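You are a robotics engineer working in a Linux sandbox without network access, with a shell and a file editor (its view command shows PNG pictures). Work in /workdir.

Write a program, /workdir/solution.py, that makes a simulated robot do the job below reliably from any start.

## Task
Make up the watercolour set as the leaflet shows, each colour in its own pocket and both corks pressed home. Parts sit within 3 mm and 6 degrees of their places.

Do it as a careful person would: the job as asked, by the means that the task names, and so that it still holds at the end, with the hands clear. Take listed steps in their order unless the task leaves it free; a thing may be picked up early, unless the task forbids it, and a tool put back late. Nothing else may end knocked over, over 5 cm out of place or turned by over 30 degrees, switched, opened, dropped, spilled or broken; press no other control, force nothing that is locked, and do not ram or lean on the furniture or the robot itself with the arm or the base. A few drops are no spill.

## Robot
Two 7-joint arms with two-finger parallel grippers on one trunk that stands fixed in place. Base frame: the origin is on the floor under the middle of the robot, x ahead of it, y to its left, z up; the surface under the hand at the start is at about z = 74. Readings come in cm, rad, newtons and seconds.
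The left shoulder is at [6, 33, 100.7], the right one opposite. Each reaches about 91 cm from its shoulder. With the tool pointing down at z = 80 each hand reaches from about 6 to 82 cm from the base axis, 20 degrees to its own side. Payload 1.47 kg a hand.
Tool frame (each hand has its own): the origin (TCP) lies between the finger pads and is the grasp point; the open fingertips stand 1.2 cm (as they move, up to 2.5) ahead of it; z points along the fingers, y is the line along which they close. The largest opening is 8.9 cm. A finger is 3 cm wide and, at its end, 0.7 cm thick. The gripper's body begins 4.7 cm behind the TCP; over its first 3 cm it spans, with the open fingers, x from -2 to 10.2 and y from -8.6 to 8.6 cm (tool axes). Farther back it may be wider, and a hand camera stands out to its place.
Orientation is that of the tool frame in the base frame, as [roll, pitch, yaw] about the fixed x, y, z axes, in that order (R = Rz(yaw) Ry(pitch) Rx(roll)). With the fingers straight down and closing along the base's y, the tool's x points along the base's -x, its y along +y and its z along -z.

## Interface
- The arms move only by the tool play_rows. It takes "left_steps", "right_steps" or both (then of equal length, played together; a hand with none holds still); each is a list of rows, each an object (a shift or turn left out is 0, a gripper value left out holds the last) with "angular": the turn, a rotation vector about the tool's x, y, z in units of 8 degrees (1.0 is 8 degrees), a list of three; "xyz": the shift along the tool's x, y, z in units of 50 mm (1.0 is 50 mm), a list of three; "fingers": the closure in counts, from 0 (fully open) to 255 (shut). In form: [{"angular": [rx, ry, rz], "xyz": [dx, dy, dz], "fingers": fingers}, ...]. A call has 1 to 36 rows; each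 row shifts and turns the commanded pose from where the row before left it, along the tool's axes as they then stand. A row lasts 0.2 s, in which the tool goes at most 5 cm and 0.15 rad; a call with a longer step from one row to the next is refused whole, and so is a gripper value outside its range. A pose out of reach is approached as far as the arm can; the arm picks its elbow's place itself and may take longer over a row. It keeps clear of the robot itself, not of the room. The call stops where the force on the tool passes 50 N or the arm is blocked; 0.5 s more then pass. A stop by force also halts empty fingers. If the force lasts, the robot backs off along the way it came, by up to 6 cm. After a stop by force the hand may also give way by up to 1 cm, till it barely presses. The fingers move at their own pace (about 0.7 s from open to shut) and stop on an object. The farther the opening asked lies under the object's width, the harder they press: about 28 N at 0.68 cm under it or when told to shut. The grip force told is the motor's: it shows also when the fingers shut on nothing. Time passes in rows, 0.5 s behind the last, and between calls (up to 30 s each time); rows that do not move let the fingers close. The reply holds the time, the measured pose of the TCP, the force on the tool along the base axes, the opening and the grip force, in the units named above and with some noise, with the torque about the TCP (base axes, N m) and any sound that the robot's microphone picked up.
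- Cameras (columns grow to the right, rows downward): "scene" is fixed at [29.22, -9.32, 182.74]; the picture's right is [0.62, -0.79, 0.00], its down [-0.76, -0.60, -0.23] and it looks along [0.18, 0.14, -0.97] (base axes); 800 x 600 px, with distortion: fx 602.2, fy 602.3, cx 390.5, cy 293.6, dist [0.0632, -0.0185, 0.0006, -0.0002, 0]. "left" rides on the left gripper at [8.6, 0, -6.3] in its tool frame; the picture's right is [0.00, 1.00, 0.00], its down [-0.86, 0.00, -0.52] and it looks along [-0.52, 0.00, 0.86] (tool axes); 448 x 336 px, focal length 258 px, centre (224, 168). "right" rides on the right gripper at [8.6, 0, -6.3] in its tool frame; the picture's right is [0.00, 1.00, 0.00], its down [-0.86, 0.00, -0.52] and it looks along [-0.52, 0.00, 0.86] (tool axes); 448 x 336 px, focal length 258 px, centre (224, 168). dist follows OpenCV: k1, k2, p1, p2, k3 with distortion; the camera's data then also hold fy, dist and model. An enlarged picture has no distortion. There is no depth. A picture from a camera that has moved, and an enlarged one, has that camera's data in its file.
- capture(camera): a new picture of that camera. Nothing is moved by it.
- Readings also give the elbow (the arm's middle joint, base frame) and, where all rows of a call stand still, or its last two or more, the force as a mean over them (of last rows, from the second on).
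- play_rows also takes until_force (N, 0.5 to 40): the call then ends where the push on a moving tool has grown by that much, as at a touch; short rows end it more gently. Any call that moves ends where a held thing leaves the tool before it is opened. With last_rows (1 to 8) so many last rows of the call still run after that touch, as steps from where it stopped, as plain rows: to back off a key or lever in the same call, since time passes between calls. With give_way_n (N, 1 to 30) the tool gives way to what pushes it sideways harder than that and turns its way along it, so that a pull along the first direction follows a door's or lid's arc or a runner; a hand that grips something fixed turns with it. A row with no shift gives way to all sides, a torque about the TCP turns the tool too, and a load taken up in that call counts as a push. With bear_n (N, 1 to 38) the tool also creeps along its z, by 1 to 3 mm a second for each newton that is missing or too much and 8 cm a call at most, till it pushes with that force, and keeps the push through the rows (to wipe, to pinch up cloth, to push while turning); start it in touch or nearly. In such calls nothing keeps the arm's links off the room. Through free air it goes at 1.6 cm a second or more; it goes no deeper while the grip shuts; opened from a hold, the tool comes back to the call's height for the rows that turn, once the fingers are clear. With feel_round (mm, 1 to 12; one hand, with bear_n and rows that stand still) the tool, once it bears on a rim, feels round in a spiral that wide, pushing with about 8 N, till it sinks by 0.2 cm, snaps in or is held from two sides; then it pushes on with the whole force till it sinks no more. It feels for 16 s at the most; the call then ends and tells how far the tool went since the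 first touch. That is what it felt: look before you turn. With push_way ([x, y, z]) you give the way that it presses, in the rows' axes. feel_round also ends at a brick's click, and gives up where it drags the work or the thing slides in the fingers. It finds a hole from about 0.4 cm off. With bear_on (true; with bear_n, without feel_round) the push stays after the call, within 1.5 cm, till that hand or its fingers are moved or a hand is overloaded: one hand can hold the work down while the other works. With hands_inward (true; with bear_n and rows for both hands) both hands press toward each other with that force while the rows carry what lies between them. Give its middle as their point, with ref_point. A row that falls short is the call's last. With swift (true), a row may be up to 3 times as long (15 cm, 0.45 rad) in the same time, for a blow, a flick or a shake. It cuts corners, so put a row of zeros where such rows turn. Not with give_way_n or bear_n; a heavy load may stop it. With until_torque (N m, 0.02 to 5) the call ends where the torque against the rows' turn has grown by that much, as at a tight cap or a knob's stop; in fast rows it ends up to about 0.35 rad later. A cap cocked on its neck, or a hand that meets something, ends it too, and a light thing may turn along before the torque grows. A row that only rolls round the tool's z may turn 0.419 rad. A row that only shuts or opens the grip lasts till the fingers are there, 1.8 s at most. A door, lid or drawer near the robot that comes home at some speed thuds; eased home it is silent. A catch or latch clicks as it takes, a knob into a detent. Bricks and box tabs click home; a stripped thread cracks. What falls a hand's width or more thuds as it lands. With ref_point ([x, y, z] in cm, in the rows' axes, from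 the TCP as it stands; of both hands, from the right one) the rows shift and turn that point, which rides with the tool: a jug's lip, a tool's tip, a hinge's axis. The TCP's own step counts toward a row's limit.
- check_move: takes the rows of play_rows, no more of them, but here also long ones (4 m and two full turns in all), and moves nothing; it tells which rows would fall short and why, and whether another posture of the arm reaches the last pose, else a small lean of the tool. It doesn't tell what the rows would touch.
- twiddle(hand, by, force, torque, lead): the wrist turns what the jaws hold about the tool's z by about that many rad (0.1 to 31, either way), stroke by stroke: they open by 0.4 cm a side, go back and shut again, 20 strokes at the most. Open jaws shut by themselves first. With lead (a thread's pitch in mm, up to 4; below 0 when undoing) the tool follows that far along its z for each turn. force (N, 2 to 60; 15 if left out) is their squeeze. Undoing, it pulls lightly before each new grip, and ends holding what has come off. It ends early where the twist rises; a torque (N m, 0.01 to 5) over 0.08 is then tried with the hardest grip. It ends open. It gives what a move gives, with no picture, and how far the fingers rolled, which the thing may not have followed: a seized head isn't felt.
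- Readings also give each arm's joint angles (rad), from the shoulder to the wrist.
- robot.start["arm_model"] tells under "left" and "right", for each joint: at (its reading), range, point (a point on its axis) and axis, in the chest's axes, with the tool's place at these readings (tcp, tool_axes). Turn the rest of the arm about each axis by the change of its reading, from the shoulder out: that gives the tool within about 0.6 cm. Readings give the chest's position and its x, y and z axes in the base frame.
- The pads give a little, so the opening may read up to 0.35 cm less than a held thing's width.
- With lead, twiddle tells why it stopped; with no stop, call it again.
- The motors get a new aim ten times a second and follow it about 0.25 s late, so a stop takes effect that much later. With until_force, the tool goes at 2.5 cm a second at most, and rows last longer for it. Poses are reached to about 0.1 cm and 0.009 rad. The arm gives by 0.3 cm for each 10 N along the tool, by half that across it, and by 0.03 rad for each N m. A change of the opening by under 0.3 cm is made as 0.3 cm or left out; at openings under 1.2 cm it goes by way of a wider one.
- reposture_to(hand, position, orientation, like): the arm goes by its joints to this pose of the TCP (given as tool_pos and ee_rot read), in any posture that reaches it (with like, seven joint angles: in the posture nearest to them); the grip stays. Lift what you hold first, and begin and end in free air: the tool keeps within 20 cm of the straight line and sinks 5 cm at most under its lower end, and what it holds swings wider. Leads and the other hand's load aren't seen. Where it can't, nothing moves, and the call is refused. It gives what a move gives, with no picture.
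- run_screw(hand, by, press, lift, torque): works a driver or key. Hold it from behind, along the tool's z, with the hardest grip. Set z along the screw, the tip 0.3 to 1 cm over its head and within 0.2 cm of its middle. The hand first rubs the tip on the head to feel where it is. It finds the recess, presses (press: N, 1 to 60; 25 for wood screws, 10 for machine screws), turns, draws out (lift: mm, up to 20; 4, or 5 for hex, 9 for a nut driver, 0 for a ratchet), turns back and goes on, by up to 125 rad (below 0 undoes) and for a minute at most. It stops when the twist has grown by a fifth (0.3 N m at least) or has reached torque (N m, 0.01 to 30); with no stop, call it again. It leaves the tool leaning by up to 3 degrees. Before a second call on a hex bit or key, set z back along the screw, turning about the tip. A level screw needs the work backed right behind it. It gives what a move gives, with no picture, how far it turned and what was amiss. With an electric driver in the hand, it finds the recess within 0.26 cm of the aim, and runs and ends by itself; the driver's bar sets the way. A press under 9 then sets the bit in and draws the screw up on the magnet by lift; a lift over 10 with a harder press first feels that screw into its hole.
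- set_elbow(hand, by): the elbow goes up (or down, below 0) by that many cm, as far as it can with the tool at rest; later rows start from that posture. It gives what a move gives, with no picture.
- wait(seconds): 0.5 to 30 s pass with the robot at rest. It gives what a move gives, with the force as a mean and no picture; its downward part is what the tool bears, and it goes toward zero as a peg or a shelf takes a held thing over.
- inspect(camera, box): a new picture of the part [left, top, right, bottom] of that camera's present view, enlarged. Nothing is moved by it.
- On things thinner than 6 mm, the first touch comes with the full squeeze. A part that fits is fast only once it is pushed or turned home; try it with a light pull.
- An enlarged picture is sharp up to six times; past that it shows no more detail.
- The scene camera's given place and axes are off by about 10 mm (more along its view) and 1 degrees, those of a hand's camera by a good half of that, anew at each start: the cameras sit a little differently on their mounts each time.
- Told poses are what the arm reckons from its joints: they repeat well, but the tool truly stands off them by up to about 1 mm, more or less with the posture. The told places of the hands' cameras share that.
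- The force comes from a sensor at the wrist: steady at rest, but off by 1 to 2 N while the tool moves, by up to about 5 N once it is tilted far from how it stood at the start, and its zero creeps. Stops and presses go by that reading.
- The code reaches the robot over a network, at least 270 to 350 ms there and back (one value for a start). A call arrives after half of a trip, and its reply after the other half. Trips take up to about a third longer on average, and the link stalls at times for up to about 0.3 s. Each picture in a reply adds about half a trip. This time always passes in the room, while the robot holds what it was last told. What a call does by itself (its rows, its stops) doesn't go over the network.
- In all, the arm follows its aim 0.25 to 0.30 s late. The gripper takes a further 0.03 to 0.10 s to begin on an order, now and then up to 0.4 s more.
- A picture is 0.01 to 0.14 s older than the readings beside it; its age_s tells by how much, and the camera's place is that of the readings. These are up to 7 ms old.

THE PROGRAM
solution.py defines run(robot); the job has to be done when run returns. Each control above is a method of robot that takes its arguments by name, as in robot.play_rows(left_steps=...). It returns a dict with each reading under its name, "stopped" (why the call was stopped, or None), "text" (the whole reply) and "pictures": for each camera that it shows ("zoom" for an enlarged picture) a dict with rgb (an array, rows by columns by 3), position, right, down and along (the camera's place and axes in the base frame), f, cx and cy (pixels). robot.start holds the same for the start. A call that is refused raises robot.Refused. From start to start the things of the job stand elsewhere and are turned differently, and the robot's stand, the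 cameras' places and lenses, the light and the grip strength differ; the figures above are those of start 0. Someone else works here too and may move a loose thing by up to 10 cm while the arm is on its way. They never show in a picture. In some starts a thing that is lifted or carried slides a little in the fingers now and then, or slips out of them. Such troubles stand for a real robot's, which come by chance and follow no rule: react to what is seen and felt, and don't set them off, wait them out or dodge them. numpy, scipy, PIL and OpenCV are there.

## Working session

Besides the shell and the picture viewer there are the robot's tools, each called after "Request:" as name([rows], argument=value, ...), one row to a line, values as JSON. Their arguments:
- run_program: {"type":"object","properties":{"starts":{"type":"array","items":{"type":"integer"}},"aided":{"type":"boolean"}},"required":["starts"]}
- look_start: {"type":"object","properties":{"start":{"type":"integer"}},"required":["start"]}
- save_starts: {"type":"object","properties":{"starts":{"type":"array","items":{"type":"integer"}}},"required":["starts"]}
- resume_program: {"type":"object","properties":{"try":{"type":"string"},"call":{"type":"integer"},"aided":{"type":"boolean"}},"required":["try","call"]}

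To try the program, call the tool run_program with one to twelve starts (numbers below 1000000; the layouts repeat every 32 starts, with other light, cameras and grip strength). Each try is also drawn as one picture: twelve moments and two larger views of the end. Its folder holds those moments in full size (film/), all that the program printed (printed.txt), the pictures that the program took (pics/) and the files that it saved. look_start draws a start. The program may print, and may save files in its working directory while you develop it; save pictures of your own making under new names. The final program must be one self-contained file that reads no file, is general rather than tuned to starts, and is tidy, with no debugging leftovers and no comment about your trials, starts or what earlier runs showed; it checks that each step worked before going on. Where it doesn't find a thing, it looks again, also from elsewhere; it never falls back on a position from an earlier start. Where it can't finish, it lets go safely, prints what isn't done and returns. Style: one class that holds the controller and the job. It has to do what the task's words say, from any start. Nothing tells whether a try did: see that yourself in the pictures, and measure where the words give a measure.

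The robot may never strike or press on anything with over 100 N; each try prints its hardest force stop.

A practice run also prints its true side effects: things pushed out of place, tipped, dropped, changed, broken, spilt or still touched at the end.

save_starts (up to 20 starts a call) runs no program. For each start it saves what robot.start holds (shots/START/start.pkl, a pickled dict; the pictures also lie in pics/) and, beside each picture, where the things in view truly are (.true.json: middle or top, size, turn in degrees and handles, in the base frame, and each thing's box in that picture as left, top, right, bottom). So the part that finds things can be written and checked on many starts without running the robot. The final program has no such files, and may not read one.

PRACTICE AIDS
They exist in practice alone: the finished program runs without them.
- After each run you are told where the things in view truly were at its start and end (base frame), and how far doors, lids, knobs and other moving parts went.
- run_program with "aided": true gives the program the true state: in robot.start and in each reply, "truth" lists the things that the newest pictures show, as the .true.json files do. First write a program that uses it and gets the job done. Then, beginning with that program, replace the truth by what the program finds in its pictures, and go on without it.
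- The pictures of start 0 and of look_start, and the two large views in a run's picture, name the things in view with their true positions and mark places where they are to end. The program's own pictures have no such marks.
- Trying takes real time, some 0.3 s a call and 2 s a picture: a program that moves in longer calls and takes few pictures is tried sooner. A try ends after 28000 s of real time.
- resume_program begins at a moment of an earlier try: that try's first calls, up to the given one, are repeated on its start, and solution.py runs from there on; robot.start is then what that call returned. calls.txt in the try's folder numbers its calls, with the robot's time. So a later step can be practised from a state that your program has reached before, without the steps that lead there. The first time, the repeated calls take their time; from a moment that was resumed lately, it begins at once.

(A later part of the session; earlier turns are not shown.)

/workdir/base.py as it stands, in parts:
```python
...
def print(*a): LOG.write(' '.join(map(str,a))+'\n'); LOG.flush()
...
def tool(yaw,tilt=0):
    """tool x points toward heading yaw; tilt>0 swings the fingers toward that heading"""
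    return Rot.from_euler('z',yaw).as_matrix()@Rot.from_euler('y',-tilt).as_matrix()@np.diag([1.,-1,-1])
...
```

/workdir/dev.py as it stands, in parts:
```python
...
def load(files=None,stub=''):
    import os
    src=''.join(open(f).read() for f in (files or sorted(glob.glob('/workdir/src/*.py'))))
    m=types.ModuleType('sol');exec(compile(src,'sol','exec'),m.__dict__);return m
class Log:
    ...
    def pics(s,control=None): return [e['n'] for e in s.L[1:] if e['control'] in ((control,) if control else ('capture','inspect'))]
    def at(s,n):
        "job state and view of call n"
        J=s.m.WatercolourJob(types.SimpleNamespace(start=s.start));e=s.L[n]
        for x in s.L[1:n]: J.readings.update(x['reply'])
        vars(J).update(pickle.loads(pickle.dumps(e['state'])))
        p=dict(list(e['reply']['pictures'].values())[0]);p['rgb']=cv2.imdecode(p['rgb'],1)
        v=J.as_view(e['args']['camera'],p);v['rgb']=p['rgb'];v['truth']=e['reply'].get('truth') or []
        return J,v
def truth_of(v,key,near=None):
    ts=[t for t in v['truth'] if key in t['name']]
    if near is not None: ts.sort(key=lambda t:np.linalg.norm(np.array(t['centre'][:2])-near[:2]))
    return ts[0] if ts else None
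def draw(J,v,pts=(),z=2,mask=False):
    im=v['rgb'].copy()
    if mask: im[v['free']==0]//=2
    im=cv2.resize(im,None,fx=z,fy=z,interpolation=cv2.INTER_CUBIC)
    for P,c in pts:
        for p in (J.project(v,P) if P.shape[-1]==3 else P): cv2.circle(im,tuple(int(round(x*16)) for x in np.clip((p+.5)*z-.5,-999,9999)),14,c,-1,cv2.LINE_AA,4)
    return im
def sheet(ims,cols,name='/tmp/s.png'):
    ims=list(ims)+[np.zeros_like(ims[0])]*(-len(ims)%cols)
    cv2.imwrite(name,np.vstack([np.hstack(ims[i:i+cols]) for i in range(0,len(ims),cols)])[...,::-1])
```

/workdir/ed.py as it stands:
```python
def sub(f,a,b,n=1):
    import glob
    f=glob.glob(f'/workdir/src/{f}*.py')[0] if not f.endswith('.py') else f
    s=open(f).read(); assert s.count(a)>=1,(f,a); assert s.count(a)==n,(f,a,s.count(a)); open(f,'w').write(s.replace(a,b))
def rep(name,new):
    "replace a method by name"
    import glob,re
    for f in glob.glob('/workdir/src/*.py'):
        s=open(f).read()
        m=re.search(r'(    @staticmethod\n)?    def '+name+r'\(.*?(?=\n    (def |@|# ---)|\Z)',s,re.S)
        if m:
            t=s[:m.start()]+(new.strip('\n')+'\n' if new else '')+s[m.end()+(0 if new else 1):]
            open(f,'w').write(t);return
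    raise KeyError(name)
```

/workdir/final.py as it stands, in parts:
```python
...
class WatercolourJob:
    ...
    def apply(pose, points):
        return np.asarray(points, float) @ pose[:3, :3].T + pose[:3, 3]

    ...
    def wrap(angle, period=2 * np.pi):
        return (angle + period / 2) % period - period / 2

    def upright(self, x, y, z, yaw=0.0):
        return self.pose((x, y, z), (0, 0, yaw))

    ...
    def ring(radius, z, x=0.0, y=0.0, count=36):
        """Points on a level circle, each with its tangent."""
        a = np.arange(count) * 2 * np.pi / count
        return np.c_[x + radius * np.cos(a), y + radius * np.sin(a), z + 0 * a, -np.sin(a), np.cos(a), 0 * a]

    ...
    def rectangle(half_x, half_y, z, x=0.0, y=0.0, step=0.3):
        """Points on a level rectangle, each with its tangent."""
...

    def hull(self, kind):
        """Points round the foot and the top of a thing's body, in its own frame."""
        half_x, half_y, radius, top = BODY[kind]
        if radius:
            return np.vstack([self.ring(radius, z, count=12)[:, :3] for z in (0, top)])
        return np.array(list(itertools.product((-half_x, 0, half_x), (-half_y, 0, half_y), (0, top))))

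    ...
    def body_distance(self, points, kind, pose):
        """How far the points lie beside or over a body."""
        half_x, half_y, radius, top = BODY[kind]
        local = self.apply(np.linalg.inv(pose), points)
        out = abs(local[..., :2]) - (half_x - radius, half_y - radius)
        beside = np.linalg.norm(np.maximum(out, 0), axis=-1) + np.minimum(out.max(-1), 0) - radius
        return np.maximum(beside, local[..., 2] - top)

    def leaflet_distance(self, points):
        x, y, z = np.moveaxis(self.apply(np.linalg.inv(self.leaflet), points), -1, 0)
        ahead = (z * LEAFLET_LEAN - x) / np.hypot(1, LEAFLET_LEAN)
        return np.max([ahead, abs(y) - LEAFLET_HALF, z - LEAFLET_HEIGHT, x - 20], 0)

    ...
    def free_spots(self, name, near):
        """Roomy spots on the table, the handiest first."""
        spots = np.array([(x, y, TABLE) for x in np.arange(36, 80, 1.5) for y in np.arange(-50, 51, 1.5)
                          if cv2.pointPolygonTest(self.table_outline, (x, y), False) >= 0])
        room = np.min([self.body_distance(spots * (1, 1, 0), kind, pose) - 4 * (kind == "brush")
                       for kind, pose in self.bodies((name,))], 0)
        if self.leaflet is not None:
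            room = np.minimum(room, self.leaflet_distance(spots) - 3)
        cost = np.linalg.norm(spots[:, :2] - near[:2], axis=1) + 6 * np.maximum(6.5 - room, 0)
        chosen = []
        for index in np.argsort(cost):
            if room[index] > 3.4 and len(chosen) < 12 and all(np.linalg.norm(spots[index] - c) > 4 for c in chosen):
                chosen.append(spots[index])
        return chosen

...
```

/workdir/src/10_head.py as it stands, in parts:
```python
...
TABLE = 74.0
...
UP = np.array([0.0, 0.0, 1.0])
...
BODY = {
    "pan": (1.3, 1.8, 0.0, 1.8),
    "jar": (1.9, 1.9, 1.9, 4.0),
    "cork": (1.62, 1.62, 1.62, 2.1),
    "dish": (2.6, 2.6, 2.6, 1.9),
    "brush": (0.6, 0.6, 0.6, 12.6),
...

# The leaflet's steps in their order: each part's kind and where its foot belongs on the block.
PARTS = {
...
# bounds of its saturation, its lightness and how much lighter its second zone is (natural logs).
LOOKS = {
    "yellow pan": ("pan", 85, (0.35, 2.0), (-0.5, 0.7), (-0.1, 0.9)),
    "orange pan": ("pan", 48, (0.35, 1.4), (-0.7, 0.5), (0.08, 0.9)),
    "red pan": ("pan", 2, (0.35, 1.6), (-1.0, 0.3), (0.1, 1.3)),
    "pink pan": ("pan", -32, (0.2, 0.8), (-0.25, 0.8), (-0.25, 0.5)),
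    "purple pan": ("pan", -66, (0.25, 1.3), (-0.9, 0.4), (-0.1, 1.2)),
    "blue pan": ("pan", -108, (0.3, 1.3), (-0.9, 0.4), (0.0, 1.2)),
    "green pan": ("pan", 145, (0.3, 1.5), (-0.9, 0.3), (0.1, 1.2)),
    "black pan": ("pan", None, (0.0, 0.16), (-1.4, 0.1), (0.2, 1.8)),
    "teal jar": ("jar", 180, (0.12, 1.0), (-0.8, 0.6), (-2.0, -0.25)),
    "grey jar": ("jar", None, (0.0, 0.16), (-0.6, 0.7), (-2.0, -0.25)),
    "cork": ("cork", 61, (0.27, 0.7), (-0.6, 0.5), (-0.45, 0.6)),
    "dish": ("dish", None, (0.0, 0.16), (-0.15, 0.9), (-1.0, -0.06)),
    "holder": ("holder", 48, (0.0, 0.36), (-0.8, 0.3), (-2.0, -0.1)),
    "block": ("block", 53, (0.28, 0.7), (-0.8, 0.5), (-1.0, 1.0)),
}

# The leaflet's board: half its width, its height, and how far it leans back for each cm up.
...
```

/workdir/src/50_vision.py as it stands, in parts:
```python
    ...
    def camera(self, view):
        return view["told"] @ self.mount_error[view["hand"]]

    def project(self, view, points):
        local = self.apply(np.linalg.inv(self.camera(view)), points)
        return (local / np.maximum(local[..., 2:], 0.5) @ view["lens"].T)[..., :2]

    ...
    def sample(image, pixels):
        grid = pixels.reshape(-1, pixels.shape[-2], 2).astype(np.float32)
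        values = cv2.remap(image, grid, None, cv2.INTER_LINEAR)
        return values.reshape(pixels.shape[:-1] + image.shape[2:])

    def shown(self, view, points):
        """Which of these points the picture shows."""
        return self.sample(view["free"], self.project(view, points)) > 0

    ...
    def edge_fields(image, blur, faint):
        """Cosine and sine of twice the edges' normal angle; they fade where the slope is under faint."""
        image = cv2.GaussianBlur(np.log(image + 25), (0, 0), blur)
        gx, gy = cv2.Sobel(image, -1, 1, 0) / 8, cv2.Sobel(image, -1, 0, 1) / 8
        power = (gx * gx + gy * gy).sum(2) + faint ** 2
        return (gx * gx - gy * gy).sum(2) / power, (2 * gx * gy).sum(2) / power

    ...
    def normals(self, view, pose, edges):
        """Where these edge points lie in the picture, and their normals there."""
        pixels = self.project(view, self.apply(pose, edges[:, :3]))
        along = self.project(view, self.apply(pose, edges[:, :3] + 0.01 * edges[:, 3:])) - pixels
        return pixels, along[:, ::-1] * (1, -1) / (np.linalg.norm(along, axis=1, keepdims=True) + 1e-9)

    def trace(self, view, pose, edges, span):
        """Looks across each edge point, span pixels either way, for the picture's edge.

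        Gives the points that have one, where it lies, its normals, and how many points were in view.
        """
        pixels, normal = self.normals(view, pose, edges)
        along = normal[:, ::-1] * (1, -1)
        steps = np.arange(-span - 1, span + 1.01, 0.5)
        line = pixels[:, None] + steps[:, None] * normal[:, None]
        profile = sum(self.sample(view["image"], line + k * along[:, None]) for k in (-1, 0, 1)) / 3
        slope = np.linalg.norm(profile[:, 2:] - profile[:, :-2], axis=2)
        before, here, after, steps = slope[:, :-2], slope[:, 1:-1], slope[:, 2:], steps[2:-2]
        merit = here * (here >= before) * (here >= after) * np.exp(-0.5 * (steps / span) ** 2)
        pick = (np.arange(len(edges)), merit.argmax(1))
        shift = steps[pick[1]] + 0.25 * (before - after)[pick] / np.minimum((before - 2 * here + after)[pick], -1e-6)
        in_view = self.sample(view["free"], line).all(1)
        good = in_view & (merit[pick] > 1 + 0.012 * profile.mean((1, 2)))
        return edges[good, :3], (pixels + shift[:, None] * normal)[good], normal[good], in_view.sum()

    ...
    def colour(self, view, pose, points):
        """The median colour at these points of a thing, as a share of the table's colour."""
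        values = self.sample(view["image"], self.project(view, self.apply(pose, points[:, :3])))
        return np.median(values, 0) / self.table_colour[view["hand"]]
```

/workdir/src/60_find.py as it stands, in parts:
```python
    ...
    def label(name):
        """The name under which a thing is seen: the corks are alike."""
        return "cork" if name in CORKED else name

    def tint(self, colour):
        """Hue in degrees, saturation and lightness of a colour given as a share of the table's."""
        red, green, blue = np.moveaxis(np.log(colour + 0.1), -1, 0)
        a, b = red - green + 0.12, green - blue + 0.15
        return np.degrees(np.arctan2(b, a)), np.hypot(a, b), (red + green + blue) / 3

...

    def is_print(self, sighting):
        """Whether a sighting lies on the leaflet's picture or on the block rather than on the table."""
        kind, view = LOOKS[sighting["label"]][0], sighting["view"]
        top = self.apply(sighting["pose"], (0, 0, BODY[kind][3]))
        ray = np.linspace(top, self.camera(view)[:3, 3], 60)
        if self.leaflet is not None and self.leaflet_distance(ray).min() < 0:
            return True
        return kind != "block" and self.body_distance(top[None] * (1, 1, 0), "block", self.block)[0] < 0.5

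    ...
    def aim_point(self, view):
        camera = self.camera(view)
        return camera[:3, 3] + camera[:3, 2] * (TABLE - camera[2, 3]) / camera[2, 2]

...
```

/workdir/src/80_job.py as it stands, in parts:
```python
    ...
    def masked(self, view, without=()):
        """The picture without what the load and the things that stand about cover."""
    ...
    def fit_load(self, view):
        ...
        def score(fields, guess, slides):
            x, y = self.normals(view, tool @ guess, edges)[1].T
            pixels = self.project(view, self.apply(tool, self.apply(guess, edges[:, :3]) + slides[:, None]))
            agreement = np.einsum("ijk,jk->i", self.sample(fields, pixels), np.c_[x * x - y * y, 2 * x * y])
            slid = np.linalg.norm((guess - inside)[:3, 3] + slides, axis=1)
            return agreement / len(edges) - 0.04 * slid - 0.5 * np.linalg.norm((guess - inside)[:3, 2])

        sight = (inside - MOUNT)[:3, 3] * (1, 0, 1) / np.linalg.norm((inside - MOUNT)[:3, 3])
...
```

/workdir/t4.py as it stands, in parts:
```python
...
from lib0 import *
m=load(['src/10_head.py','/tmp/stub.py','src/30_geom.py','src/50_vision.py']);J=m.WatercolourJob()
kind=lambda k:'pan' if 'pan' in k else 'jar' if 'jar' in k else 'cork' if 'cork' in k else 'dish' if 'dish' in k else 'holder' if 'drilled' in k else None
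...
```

View /tmp/s.png

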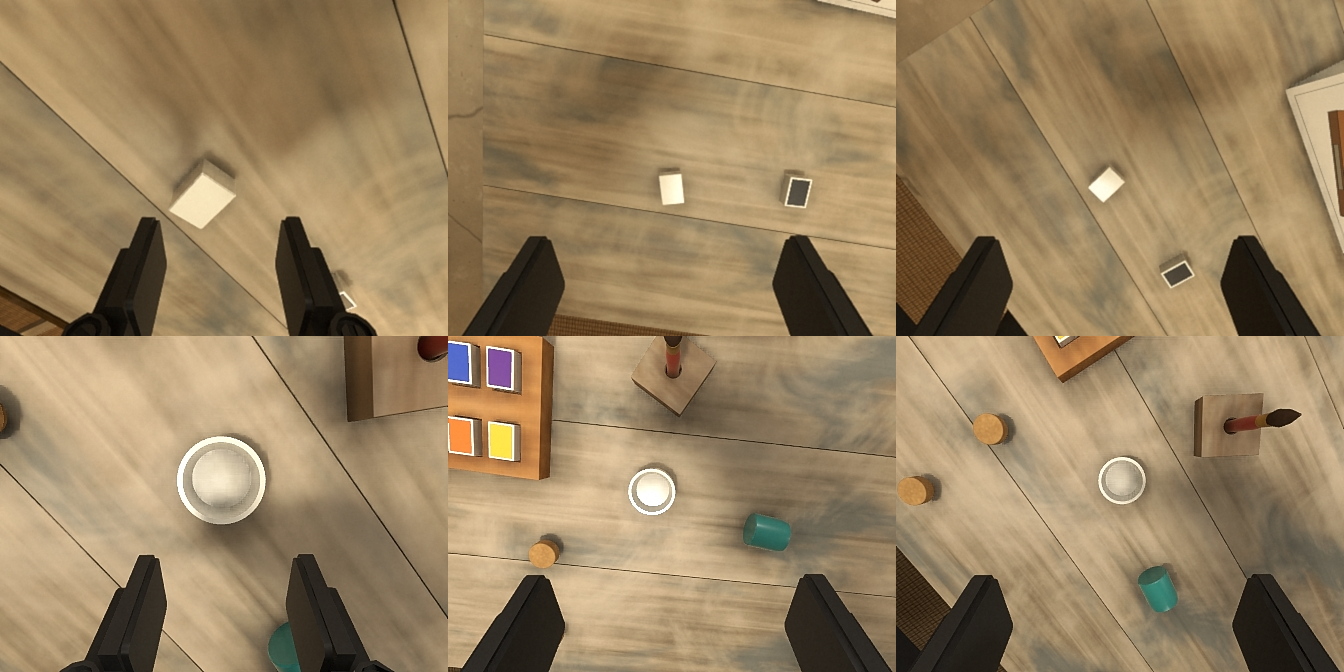

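```bash
cd /workdir && cat > e6.py <<'E'
from ed import *
# wider colour bounds
s=open('src/10_head.py').read()
a=s.index('LOOKS = {');b=s.index('}',a)+1
s=s[:a]+'''LOOKS = {
    "yellow pan": ("pan", 85, (0.35, 3.5), (-1.0, 0.8), (-0.2, 1.3)),
    "orange pan": ("pan", 48, (0.35, 3.0), (-1.2, 0.6), (0.08, 1.4)),
    "red pan": ("pan", 2, (0.35, 3.0), (-1.5, 0.4), (0.1, 1.8)),
    "pink pan": ("pan", -32, (0.2, 1.2), (-0.5, 0.9), (-0.3, 0.7)),
    "purple pan": ("pan", -66, (0.25, 2.5), (-1.4, 0.5), (-0.1, 1.7)),
    "blue pan": ("pan", -108, (0.3, 2.5), (-1.4, 0.5), (0.0, 1.7)),
    "green pan": ("pan", 145, (0.3, 3.0), (-1.4, 0.4), (0.1, 1.7)),
    "black pan": ("pan", None, (0.0, 0.2), (-2.0, 0.1), (0.2, 2.4)),
    "teal jar": ("jar", 180, (0.12, 2.0), (-1.2, 0.7), (-2.6, -0.25)),
    "grey jar": ("jar", None, (0.0, 0.18), (-0.9, 0.8), (-2.6, -0.25)),
    "cork": ("cork", 61, (0.27, 1.1), (-0.8, 0.6), (-0.5, 0.7)),
    "dish": ("dish", None, (0.0, 0.18), (-0.25, 1.0), (-1.2, -0.06)),
    "holder": ("holder", 48, (0.0, 0.45), (-1.0, 0.4), (-2.4, -0.1)),
    "block": ("block", 53, (0.28, 1.1), (-1.0, 0.6), (-1.0, 1.0)),
    "brush": ("brush", 15),
}'''.replace('''    "brush": ("brush", 15),\n''','')+s[b:]
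s=s.replace('''# The leaflet's steps''','''# The round parts as stacks of cylinders: radius, lower end and upper end.
CYLINDERS = {
    "jar": ((1.88, 0.0, 3.9),),
    "cork": ((1.33, 0.0, 0.9), (1.59, 0.9, 2.1)),
    "dish": ((2.6, 0.0, 1.9),),
    "brush": ((0.58, 0.0, 9.6), (0.5, 9.6, 11.2)),
}

# The leaflet's steps''')
open('src/10_head.py','w').write(s)
sub('30','''    def hull(self, kind):''','''    def outline(self, kind, camera):
        """All edges of a part that a camera at this place sees, in the part's own frame."""
        def lines(spots, low, high):
            return np.array([(x, y, z, 0, 0, 1) for x, y in spots for z in np.arange(low + 0.2, high, 0.35)])

        if kind == "pan":
            corners = itertools.product((-1.28, 1.28), (-1.78, 1.78))
            edges = [self.rectangle(1.28, 1.78, z, step=0.4) for z in (0.0, 1.8)]
            edges += [lines(corners, 0.0, 1.8), self.rectangle(1.1, 1.6, 1.8, step=0.6)]
        else:
            edges = [self.ring({"jar": 1.36, "dish": 2.3}[kind], BODY[kind][3], count=24)] * (kind in ("jar", "dish")) \\
                if kind in ("jar", "dish") else []
            for radius, low, high in CYLINDERS[kind]:
                spread = np.arccos(radius / max(np.linalg.norm(camera[:2]), radius))
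                sides = np.arctan2(camera[1], camera[0]) + np.array([-spread, spread])
                edges += [self.ring(radius, z, count=int(16 * radius)) for z in (low, high)]
                edges.append(lines(radius * np.c_[np.cos(sides), np.sin(sides)], low, high))
        edges = np.vstack(edges)
        toward = camera - edges[:, :3]
        toward /= np.linalg.norm(toward, axis=1, keepdims=True)
        x, y, z = (edges[:, None, :3] + np.geomspace(0.1, 3, 6)[:, None] * toward[:, None]).T
        if kind == "pan":
            inside = (abs(x) < 1.27) & (abs(y) < 1.77) & (abs(z - 0.9) < 0.89)
        else:
            inside = np.any([(np.hypot(x, y) < radius - 0.01) & (low + 0.01 < z) & (z < high - 0.01)
                             for radius, low, high in CYLINDERS[kind]], 0)
        return edges[~inside.any(0)]

    def hull(self, kind):''')
sub('30','''            edges = [self.ring({"jar": 1.36, "dish": 2.3}[kind], BODY[kind][3], count=24)] * (kind in ("jar", "dish")) \\
                if kind in ("jar", "dish") else []
''','''            mouth = {"jar": 1.36, "dish": 2.3}.get(kind)
            edges = [self.ring(mouth, CYLINDERS[kind][0][2], count=24)] if mouth else []
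''')
sub('50','''    def trace(self, view''','''    def agreement(self, view, fields, pose, edges, slides):
        """How well the picture's edge fields run along these edges, for each shift of their pose."""
        x, y = self.normals(view, pose, edges)[1].T
        pixels = self.project(view, self.apply(pose, edges[:, :3]) + slides[:, None])
        return np.einsum("ijk,jk->i", self.sample(fields, pixels), np.c_[x * x - y * y, 2 * x * y]) / len(edges)

    def trace(self, view''')
sub('80','''            x, y = self.normals(view, tool @ guess, edges)[1].T
            pixels = self.project(view, self.apply(tool, self.apply(guess, edges[:, :3]) + slides[:, None]))
            agreement = np.einsum("ijk,jk->i", self.sample(fields, pixels), np.c_[x * x - y * y, 2 * x * y])
            slid = np.linalg.norm((guess - inside)[:3, 3] + slides, axis=1)
            return agreement / len(edges) - 0.04 * slid - 0.5 * np.linalg.norm((guess - inside)[:3, 2])
''','''            agreement = self.agreement(view, fields, tool @ guess, edges, slides @ tool[:3, :3].T)
            slid = np.linalg.norm((guess - inside)[:3, 3] + slides, axis=1)
            return agreement - 0.04 * slid - 0.5 * np.linalg.norm((guess - inside)[:3, 2])
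''')
sub('70','''        return np.maximum(beside, local[..., 2] - top)''','''        return np.maximum(beside, abs(local[..., 2] - top / 2) - top / 2)''')
sub('70','self.body_distance(spots * (1, 1, 0), kind, pose)','self.body_distance(spots + (pose[2, 3] - TABLE) * UP, kind, pose)')
sub('60','self.body_distance(top[None] * (1, 1, 0), "block", self.block)[0] < 0.5','self.over_block(top, 0.5)')
sub('60','''    def is_print(self''','''    def over_block(self, points, margin=0.0):
        return (abs(self.apply(np.linalg.inv(self.block), points)[..., :2]) < np.add(BODY["block"][:2], margin)).all(-1)

    def is_print(self''')
open('src/75_fallen.py','w').write('''
    # ------------------------------------------------------------------ fallen parts

    def middle(self, kind, pose):
        return self.apply(pose, BODY[kind][3] / 2 * UP)

    def turned(self, kind, pose, turn):
        """A part's pose after this turn (base axes) about its middle."""
        middle = self.middle(kind, pose)
        return self.pose(middle, turn) @ self.pose(-middle) @ pose

    def resting(self, kind):
        """The poses in which a part can rest on the level z = 0, with its middle over the origin."""
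        quarter = np.pi / 2
        if kind == "pan":
            rests = (((0, 0, 0), 12, np.pi), ((0, np.pi, 0), 12, np.pi), ((0, quarter, 0), 24, 2 * np.pi),
                     ((quarter, 0, 0), 24, 2 * np.pi))
        elif kind == "brush":
            rests = (((0, quarter, 0), 90, 2 * np.pi),)
        else:
            rests = (((0, 0, 0), 1, 0), ((0, np.pi, 0), 1, 0), ((0, quarter, 0), 24, 2 * np.pi))
        poses = []
        for turn, count, period in rests:
            pose = self.turned(kind, np.eye(4), turn)
            height = -self.apply(pose, self.hull(kind))[:, 2].min()
            poses += [self.upright(0, 0, height, yaw) @ pose for yaw in np.arange(count) * period / count]
        return poses

    def with_fields(self, view, place):
        """The picture without the known things, with coarse and fine edge fields for parts near place."""
        view = self.masked(view)
        pixel = np.linalg.norm(self.camera(view)[:3, 3] - place) / view["lens"][0, 0]
        for key, blur in (("coarse", max(0.12 / pixel, 0.8)), ("fine", 0.7)):
            view[key] = np.dstack(self.edge_fields(view["image"], blur, 0.025 / np.sqrt(blur))) * view["free"][..., None]
        return view

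    def likeness(self, views, key, kind, pose, slides):
        """How well the pictures' edges bear out a part at this pose, for each shift of it."""
        inverse = np.linalg.inv(pose)
        return np.mean([self.agreement(view, view[key], pose, self.outline(kind, (inverse @ self.camera(view))[:3, 3]),
                                       slides) for view in views], 0)

    def has_colour(self, name, view, pose):
        """Whether what the picture shows at this pose has a colour that the part has."""
        kind = self.kind(name)
        middle = BODY[kind][3] / 2 * UP
        hue, saturation, _ = self.tint(self.colour(view, pose, middle + 0.5 * (self.hull(kind) - middle)))
        wanted = 15 if kind == "brush" else LOOKS[self.label(name)][1]
        if saturation < 0.33 and (kind == "pan" or wanted is None):
            return True
        return wanted is not None and saturation > 0.2 and abs(self.wrap(hue - wanted, 360)) < 35

    def spot_fallen(self, name, view, centre, reach):
        """Places within reach of centre at which a part may lie, in any way; the likeliest first."""
        kind, found = self.kind(name), []
        view = self.with_fields(view, centre)
        grid = np.array([(x, y, 0) for x in np.arange(-3, 3, 0.25) for y in np.arange(-3, 3, 0.25)])
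        for step in itertools.product(np.arange(-24, 25, 6.0), np.arange(-24, 25, 6.0), [0]):
            tile = np.r_[centre[:2], TABLE] + step
            if np.linalg.norm(step) > reach or not self.shown(view, tile + grid).any():
                continue
            slides = grid + np.outer(self.over_block(tile + grid), UP) * BODY["block"][3]
            for rest in self.resting(kind):
                scores = self.likeness([view], "coarse", kind, self.pose(tile) @ rest, slides)
                found.append((scores.max(), self.pose(tile + slides[scores.argmax()]) @ rest))
        chosen = []
        for score, pose in sorted(found, key=lambda item: -item[0])[:300]:
            place = self.middle(kind, pose)
            apart = all(np.linalg.norm(place - other) > 2.5 for _, other in chosen)
            on_leaflet = self.leaflet is not None and self.leaflet_distance(
                np.linspace(place, self.camera(view)[:3, 3], 40)).min() < 0
            if score > 0.3 and apart and not on_leaflet and self.has_colour(name, view, pose):
                chosen.append((score, place))
        return chosen

    def right_way_round(self, kind, views, pose):
        """Over 0 where the colours speak for a part's top being where this pose has it, else under 0."""
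        top, votes = BODY[kind][3], []
        for view in views:
            if kind == "brush":
                handle, ferrule = (self.tint(self.colour(view, pose, self.ring(0.1, z)))[0] for z in (top - 8.8, 8.8))
                votes.append(np.clip(self.wrap(ferrule - handle, 360) / 30, -1, 1))
            elif kind in ("pan", "jar"):
                toward = (np.linalg.inv(pose) @ self.camera(view))[:3, 3]
                end = top * (toward[2] > 0)
                rim = self.rectangle(1.2, 1.7, end) if kind == "pan" else self.ring(1.6, end)
                inner, outer = (np.log(self.colour(view, pose, zone) + 0.1) for zone in (self.ring(0.6, end), rim))
                marked = np.clip(np.linalg.norm(inner - outer) / 0.15 - 2, -1, 1)
                votes.append(marked * np.clip(2 * (toward[2] - end) / np.linalg.norm(toward), -1, 1))
        return np.mean(votes) if votes else 0.0

    def fit_fallen(self, name, views, place):
        """The merit and the pose of the best fit of a part, lying in any way near place, to these pictures."""
        kind = self.kind(name)
        views = [self.with_fields(view, place) for view in views]
        levels = np.arange(-0.9, 1.6, 0.4) + BODY["block"][3] if self.over_block(place, 2.0) else []
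        span = np.arange(-2, 2.1, 0.25)
        grid = np.array(list(itertools.product(span, span, (0, *levels))))
        cube = np.array(list(itertools.product((-1, 0, 1), repeat=3)))
        starts, fits = [], []
        for rest in self.resting(kind):
            pose = self.pose((*place[:2], TABLE)) @ rest
            scores = self.likeness(views, "coarse", kind, pose, grid)
            starts.append((scores.max(), self.pose(grid[scores.argmax()]) @ pose))
        for _, pose in sorted(starts, key=lambda item: -item[0])[:8]:
            for key, size in (("coarse", 0.16), ("coarse", 0.08), ("fine", 0.04)):
                turns = np.vstack([np.zeros(3), np.eye(3), -np.eye(3)]) * size * (0.2 if kind == "brush" else 0.8)
                for _ in range(5):
                    options = [self.turned(kind, pose, turn) for turn in turns]
                    scores = np.array([self.likeness(views, key, kind, option, size * cube) for option in options])
                    turn, slide = np.unravel_index(scores.argmax(), scores.shape)
                    pose = self.pose(size * cube[slide]) @ options[turn]
                    if turn == 0 and not cube[slide].any():
                        break
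            for option in (pose, self.turned(kind, pose, np.pi * pose[:3, 1])):
                merit = self.likeness(views, "fine", kind, option, np.zeros((1, 3)))[0]
                fits.append((merit + 0.15 * self.right_way_round(kind, views, option), merit, option))
        return max(fits, key=lambda fit: fit[0])[1:]
''')
E
python3 e6.py && cat > t30.py <<'E'
from dev import *
m=load();ims=[]
for run,n0,name in (('012_start8',148,'green pan'),('012_start9',184,'teal jar')):
    G=Log(run,m);ns=[n for n in G.pics() if n>n0][:4];J,_=G.at(ns[1]);V=[G.at(n)[1] for n in ns];kind=J.kind(name)
    print(truth_of(V[1],name.split()[0]))
    for v in V[1:]:
        t0=time.time();c=J.spot_fallen(name,v,J.aim_point(v),18);print('%.1fs'%(time.time()-t0),[(round(s,2),p) for s,p in c[:4]])
    for s,p in c[:3]:
        t0=time.time();mer,P=J.fit_fallen(name,V[1:],p);print('%.1fs'%(time.time()-t0),mer,J.middle(kind,P),P[:3,2])
        if p is c[0][1]:
            for v in V[1:]:
                im=draw(J,v,[(J.apply(P,J.outline(kind,(np.linalg.inv(P)@J.camera(v))[:3,3])[:,:3]),(255,0,0))],4);u=(J.project(v,J.middle(kind,P))*4).astype(int);ims.append(im[u[1]-150:u[1]+150,u[0]-150:u[0]+150])
sheet(ims,3)
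E
python3 t30.py
```

```text
{'name': 'green paint pan', 'centre': [58.4, 41.7, 74.9], 'size': [2.6, 3.6, 1.8], 'yaw': 106.0, 'tilt': 180, 'foot_top_z': [74.0, 75.9]}
4.7s [(np.float64(0.67), array([58.2 , 41.54, 74.9 ])), (np.float64(0.43), array([66.45, 41.54, 75.3 ])), (np.float64(0.42), array([72.7 , 27.54, 75.3 ])), (np.float64(0.41), array([57.2 , 43.79, 75.8 ]))]
5.1s [(np.float64(0.76), array([58.18, 41.62, 74.9 ])), (np.float64(0.42), array([53.93, 27.37, 75.3 ])), (np.float64(0.41), array([63.43, 43.12, 75.8 ])), (np.float64(0.4), array([62.18, 22.12, 75.3 ]))]
4.9s [(np.float64(0.81), array([58.21, 41.69, 74.9 ])), (np.float64(0.43), array([60.96, 27.69, 74.9 ])), (np.float64(0.38), array([72.46, 56.44, 75.3 ])), (np.float64(0.38), array([72.96, 53.94, 74.9 ]))]
1.1s 0.8097426548227377 [58.09 41.6  75.02] [-0.22 -0.13 -0.97]
1.3s 0.40394015815751816 [60.8  27.23 73.66] [-0.06 -0.22 -0.97]
1.2s 0.4316364168329905 [73.16 54.32 74.7 ] [ 0.16 -0.09 -0.98]
{'name': 'teal water jar', 'centre': [57.0, -37.6, 75.9], 'size': [3.8, 3.8, 4.0], 'yaw': 173.0, 'tilt': 90, 'foot_top_z': [73.3, 78.5]}
2.1s [(np.float64(0.62), array([ 57.01, -37.47,  75.9 ]))]
2.3s [(np.float64(0.7), array([ 56.98, -37.52,  75.9 ]))]
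2.3s [(np.float64(0.57), array([ 57.09, -37.53,  75.9 ]))]
1.0s 0.7345589224634366 [ 57.   -37.61  75.86] [-0.13 -0.99  0.02]
```

```bash
cd /workdir && ls && wc -l src/*.py && cat build.sh && cat src/10_head.py src/20_init.py src/30_geom.py
```

```text
__pycache__
base.py
build.sh
cal0.pkl
dev.py
e1.py
e2.py
e3.py
e4.py
e5.py
e6.py
ed.py
ef.py
final.py
harness.py
lib0.py
pics
rows.pkl
runs
shots
sm.sh
solution.py
src
start0
t1.py
t10.py
t11.py
t12.py
t13.py
t14.py
t15.py
t16.py
t17.py
t18.py
t19.py
t2.py
t20.py
t21.py
t22.py
t23.py
t24.py
t25.py
t26.py
t27.py
t28.py
t29.py
t3.py
t30.py
t4.py
t5.py
t6.py
t7.py
t8.py
t9.py
   86 src/10_head.py
   20 src/20_init.py
  127 src/30_geom.py
  164 src/40_motion.py
  151 src/50_vision.py
  245 src/60_find.py
  175 src/70_plan.py
  118 src/75_fallen.py
  316 src/80_job.py
    4 src/90_run.py
 1406 total
#!/bin/bash
cd /workdir; cat src/*.py > final.py
if [ "$1" = final ]; then cp final.py solution.py; else cat final.py harness.py $1 > solution.py; fi
python3 -m py_compile solution.py
"""Makes up the watercolour set as its leaflet shows.

Lengths are in cm, angles in rad. A pose is a 4 x 4 matrix in the base frame. A thing's own frame
has its origin in the middle of its foot. A stance (x, y, z, heading, tilt) is a pose of a tool:
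the hand camera lies toward the heading, and the tilt swings the fingers that way.
"""
import itertools

import cv2
import numpy as np
from scipy.optimize import least_squares
from scipy.spatial.transform import Rotation

TABLE = 74.0
SIDE = {"left": 1, "right": -1}
UP = np.array([0.0, 0.0, 1.0])

# The hand camera in its tool's frame: right, down, along and place.
MOUNT = np.array([[0, -0.85628, -0.51651, 8.6], [1, 0, 0, 0], [0, -0.51651, 0.85628, -6.3], [0, 0, 0, 1]])

# Per kind: half length, half width, corner radius and height of the body.
BODY = {
    "pan": (1.3, 1.8, 0.0, 1.8),
    "jar": (1.9, 1.9, 1.9, 4.0),
    "cork": (1.62, 1.62, 1.62, 2.1),
    "dish": (2.6, 2.6, 2.6, 1.9),
    "brush": (0.6, 0.6, 0.6, 12.6),
    "holder": (3.0, 3.0, 0.0, 3.0),
    "socket": (1.0, 1.0, 1.0, 1.6),
    "block": (15.0, 7.0, 0.0, 2.6),
}

# The round parts as stacks of cylinders: radius, lower end and upper end.
CYLINDERS = {
    "jar": ((1.88, 0.0, 3.9),),
    "cork": ((1.33, 0.0, 0.9), (1.59, 0.9, 2.1)),
    "dish": ((2.6, 0.0, 1.9),),
    "brush": ((0.58, 0.0, 9.6), (0.5, 9.6, 11.2)),
}

# The leaflet's steps in their order: each part's kind and where its foot belongs on the block.
PARTS = {
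    "yellow pan": ("pan", (-11.6, 3.4, 1.8)),
    "orange pan": ("pan", (-7.6, 3.4, 1.8)),
    "red pan": ("pan", (-3.6, 3.4, 1.8)),
    "pink pan": ("pan", (0.4, 3.4, 1.8)),
    "purple pan": ("pan", (-11.6, -3.4, 1.8)),
    "blue pan": ("pan", (-7.6, -3.4, 1.8)),
    "green pan": ("pan", (-3.6, -3.4, 1.8)),
    "black pan": ("pan", (0.4, -3.4, 1.8)),
    "teal jar": ("jar", (5.6, 3.6, 1.8)),
    "grey jar": ("jar", (11.6, 3.6, 1.8)),
    "first cork": ("cork", (5.6, 3.6, 4.9)),
    "second cork": ("cork", (11.6, 3.6, 4.9)),
    "dish": ("dish", (6.4, -3.6, 1.8)),
    "brush": ("brush", (12.4, -3.6, 1.8)),
}
CORKED = {"first cork": "teal jar", "second cork": "grey jar"}

# What a thing's top looks like beside the table: its kind, hue in degrees (None: no hue), and the
# bounds of its saturation, its lightness and how much lighter its second zone is (natural logs).
LOOKS = {
    "yellow pan": ("pan", 85, (0.35, 3.5), (-1.0, 0.8), (-0.2, 1.3)),
    "orange pan": ("pan", 48, (0.35, 3.0), (-1.2, 0.6), (0.08, 1.4)),
    "red pan": ("pan", 2, (0.35, 3.0), (-1.5, 0.4), (0.1, 1.8)),
    "pink pan": ("pan", -32, (0.2, 1.2), (-0.5, 0.9), (-0.3, 0.7)),
    "purple pan": ("pan", -66, (0.25, 2.5), (-1.4, 0.5), (-0.1, 1.7)),
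    "blue pan": ("pan", -108, (0.3, 2.5), (-1.4, 0.5), (0.0, 1.7)),
    "green pan": ("pan", 145, (0.3, 3.0), (-1.4, 0.4), (0.1, 1.7)),
    "black pan": ("pan", None, (0.0, 0.2), (-2.0, 0.1), (0.2, 2.4)),
    "teal jar": ("jar", 180, (0.12, 2.0), (-1.2, 0.7), (-2.6, -0.25)),
    "grey jar": ("jar", None, (0.0, 0.18), (-0.9, 0.8), (-2.6, -0.25)),
    "cork": ("cork", 61, (0.27, 1.1), (-0.8, 0.6), (-0.5, 0.7)),
    "dish": ("dish", None, (0.0, 0.18), (-0.25, 1.0), (-1.2, -0.06)),
    "holder": ("holder", 48, (0.0, 0.45), (-1.0, 0.4), (-2.4, -0.1)),
    "block": ("block", 53, (0.28, 1.1), (-1.0, 0.6), (-1.0, 1.0)),
}

# The leaflet's board: half its width, its height, and how far it leans back for each cm up.
LEAFLET_HALF, LEAFLET_HEIGHT, LEAFLET_LEAN = 21.0, 26.5, 0.505

ARM_LENGTH = 64.6       # shoulder to wrist, all but stretched
POCKET_DEPTH = {"pan": 0.8, "jar": 0.8, "dish": 0.8, "cork": 0.9, "brush": 2.4}
GRIP_HEIGHT = {"pan": 0.95, "jar": 1.6, "dish": 0.95, "cork": 1.1, "brush": 6.4}
RISE = {"pan": 5.0, "jar": 5.0, "dish": 5.0, "cork": 5.0, "brush": 8.0}
MOST_TILT = {"pan": 30, "jar": 42, "dish": 30, "cork": 24, "brush": 42}


class WatercolourJob:
    """Finds the parts with the hand cameras and puts them into the block, one at a time."""

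    def __init__(self, robot):
        self.robot = robot
        self.readings = dict(robot.start)
        self.bias = {hand: np.zeros(3) for hand in SIDE}   # the camera's reckoning less the arm's
        self.command = {hand: self.told_pose(hand) for hand in SIDE}
        self.stance = {}
        self.mount_error = {hand: np.eye(4) for hand in SIDE}
        self.table_colour = {}
        self.block = None
        self.leaflet = None
        self.table_outline = None
        self.loose = {}         # name: pose, of what stands on the table
        self.placed = set()
        self.held = None        # name and pose in the tool's frame
        self.hand = None        # the hand that is out over the table

    # ------------------------------------------------------------------ geometry

    @staticmethod
    def pose(place=(0, 0, 0), turn=(0, 0, 0)):
        """The pose with this place and this rotation vector."""
        result = np.eye(4)
        result[:3, :3] = cv2.Rodrigues(np.array(turn, float))[0]
        result[:3, 3] = place
        return result

    @staticmethod
    def apply(pose, points):
        return np.asarray(points, float) @ pose[:3, :3].T + pose[:3, 3]

    @staticmethod
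    def yaw(pose):
        return np.arctan2(pose[1, 0], pose[0, 0])

    @staticmethod
    def wrap(angle, period=2 * np.pi):
        return (angle + period / 2) % period - period / 2

    def upright(self, x, y, z, yaw=0.0):
        return self.pose((x, y, z), (0, 0, yaw))

    def tool_pose(self, stance):
        x, y, z, heading, tilt = stance
        return self.upright(x, y, z, heading) @ self.pose(turn=(0, -tilt, 0)) @ np.diag([1.0, -1, -1, 1])

    @staticmethod
    def ring(radius, z, x=0.0, y=0.0, count=36):
        """Points on a level circle, each with its tangent."""
        a = np.arange(count) * 2 * np.pi / count
        return np.c_[x + radius * np.cos(a), y + radius * np.sin(a), z + 0 * a, -np.sin(a), np.cos(a), 0 * a]

    @staticmethod
    def rectangle(half_x, half_y, z, x=0.0, y=0.0, step=0.3):
        """Points on a level rectangle, each with its tangent."""
        rows = []
        for sign in (-1, 1):
            rows += [(x + sign * half_x, y + t, z, 0, sign, 0)
                     for t in np.linspace(0.25 - half_y, half_y - 0.25, int(2 * half_y / step))]
            rows += [(x + t, y + sign * half_y, z, -sign, 0, 0)
                     for t in np.linspace(0.25 - half_x, half_x - 0.25, int(2 * half_x / step))]
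        return np.array(rows)

    def top_edges(self, kind):
        """The edges on a thing's top face, in its own frame."""
        top = BODY[kind][3]
        if kind == "pan":
            return self.rectangle(1.1, 1.6, top)
        if kind == "jar":
            return np.vstack([self.ring(1.75, top), self.ring(1.36, top)])
        if kind == "cork":
            return self.ring(1.58, top)
        if kind == "dish":
            return np.vstack([self.ring(2.62, top), self.ring(2.3, top)])
        if kind == "holder":
            return self.rectangle(3.0, 3.0, top)
        edges = [self.rectangle(15.0, 7.0, top, step=0.5)]
        for part, (x, y, _) in PARTS.values():
            half_x, half_y = BODY[part][0] + 0.09, BODY[part][1] + 0.09
            if part == "pan":
                edges.append(self.rectangle(half_x, half_y, top, x, y, 0.4))
            elif part in ("jar", "dish"):
                edges.append(self.ring(half_x, top, x, y))
        return np.vstack(edges)

    def load_edges(self, kind, camera):
        """The edges of a held part that a camera at this place sees, all in the part's own frame."""
        def facing(edges, sign=1):
            toward = camera[:2] - edges[:, :2]
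            cosine = (edges[:, 4] * toward[:, 0] - edges[:, 3] * toward[:, 1]) / np.linalg.norm(toward, axis=1)
            return edges[sign * (cosine - 0.15) > 0]

        def rings(*sizes):
            return np.vstack([self.ring(radius, z, count=48) for radius, z in sizes])

        if kind == "pan":
            foot, rim, paint = (self.rectangle(1.3 - inset, 1.8 - inset, z, step=0.2)
                                for inset, z in ((0.025, 0.025), (0.04, 1.775), (0.2, 1.8)))
            return np.vstack([facing(foot), facing(rim, -1), paint])
        if kind == "jar":
            return np.vstack([facing(rings((1.89, 0))), rings((1.75, 4.0), (1.36, 4.0))])
        if kind == "dish":
            return np.vstack([facing(rings((2.59, 0.02))), rings((2.6, 1.9), (2.3, 1.9))])
        if kind == "cork":
            return np.vstack([facing(rings((1.585, 0.91))), facing(rings((1.54, 2.1)), -1)])
        sides = [(0, y, z, 0, 0, 1) for y in (-0.59, 0.59) for z in np.arange(0.4, 4.5, 0.25)]
        arcs = rings((0.58, 0), (0.56, 8.0), (0.56, 9.6))
        return np.vstack([sides, arcs[arcs[:, 0] > 0.3]])

    def outline(self, kind, camera):
        """All edges of a part that a camera at this place sees, in the part's own frame."""
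        def lines(spots, low, high):
            return np.array([(x, y, z, 0, 0, 1) for x, y in spots for z in np.arange(low + 0.2, high, 0.35)])

        if kind == "pan":
            corners = itertools.product((-1.28, 1.28), (-1.78, 1.78))
            edges = [self.rectangle(1.28, 1.78, z, step=0.4) for z in (0.0, 1.8)]
            edges += [lines(corners, 0.0, 1.8), self.rectangle(1.1, 1.6, 1.8, step=0.6)]
        else:
            mouth = {"jar": 1.36, "dish": 2.3}.get(kind)
            edges = [self.ring(mouth, CYLINDERS[kind][0][2], count=24)] if mouth else []
            for radius, low, high in CYLINDERS[kind]:
                spread = np.arccos(radius / max(np.linalg.norm(camera[:2]), radius))
                sides = np.arctan2(camera[1], camera[0]) + np.array([-spread, spread])
                edges += [self.ring(radius, z, count=int(16 * radius)) for z in (low, high)]
                edges.append(lines(radius * np.c_[np.cos(sides), np.sin(sides)], low, high))
        edges = np.vstack(edges)
        toward = camera - edges[:, :3]
        toward /= np.linalg.norm(toward, axis=1, keepdims=True)
        x, y, z = (edges[:, None, :3] + np.geomspace(0.1, 3, 6)[:, None] * toward[:, None]).T
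        if kind == "pan":
            inside = (abs(x) < 1.27) & (abs(y) < 1.77) & (abs(z - 0.9) < 0.89)
        else:
            inside = np.any([(np.hypot(x, y) < radius - 0.01) & (low + 0.01 < z) & (z < high - 0.01)
                             for radius, low, high in CYLINDERS[kind]], 0)
        return edges[~inside.any(0)]

    def hull(self, kind):
        """Points round the foot and the top of a thing's body, in its own frame."""
        half_x, half_y, radius, top = BODY[kind]
        if radius:
            return np.vstack([self.ring(radius, z, count=12)[:, :3] for z in (0, top)])
        return np.array(list(itertools.product((-half_x, 0, half_x), (-half_y, 0, half_y), (0, top))))
```

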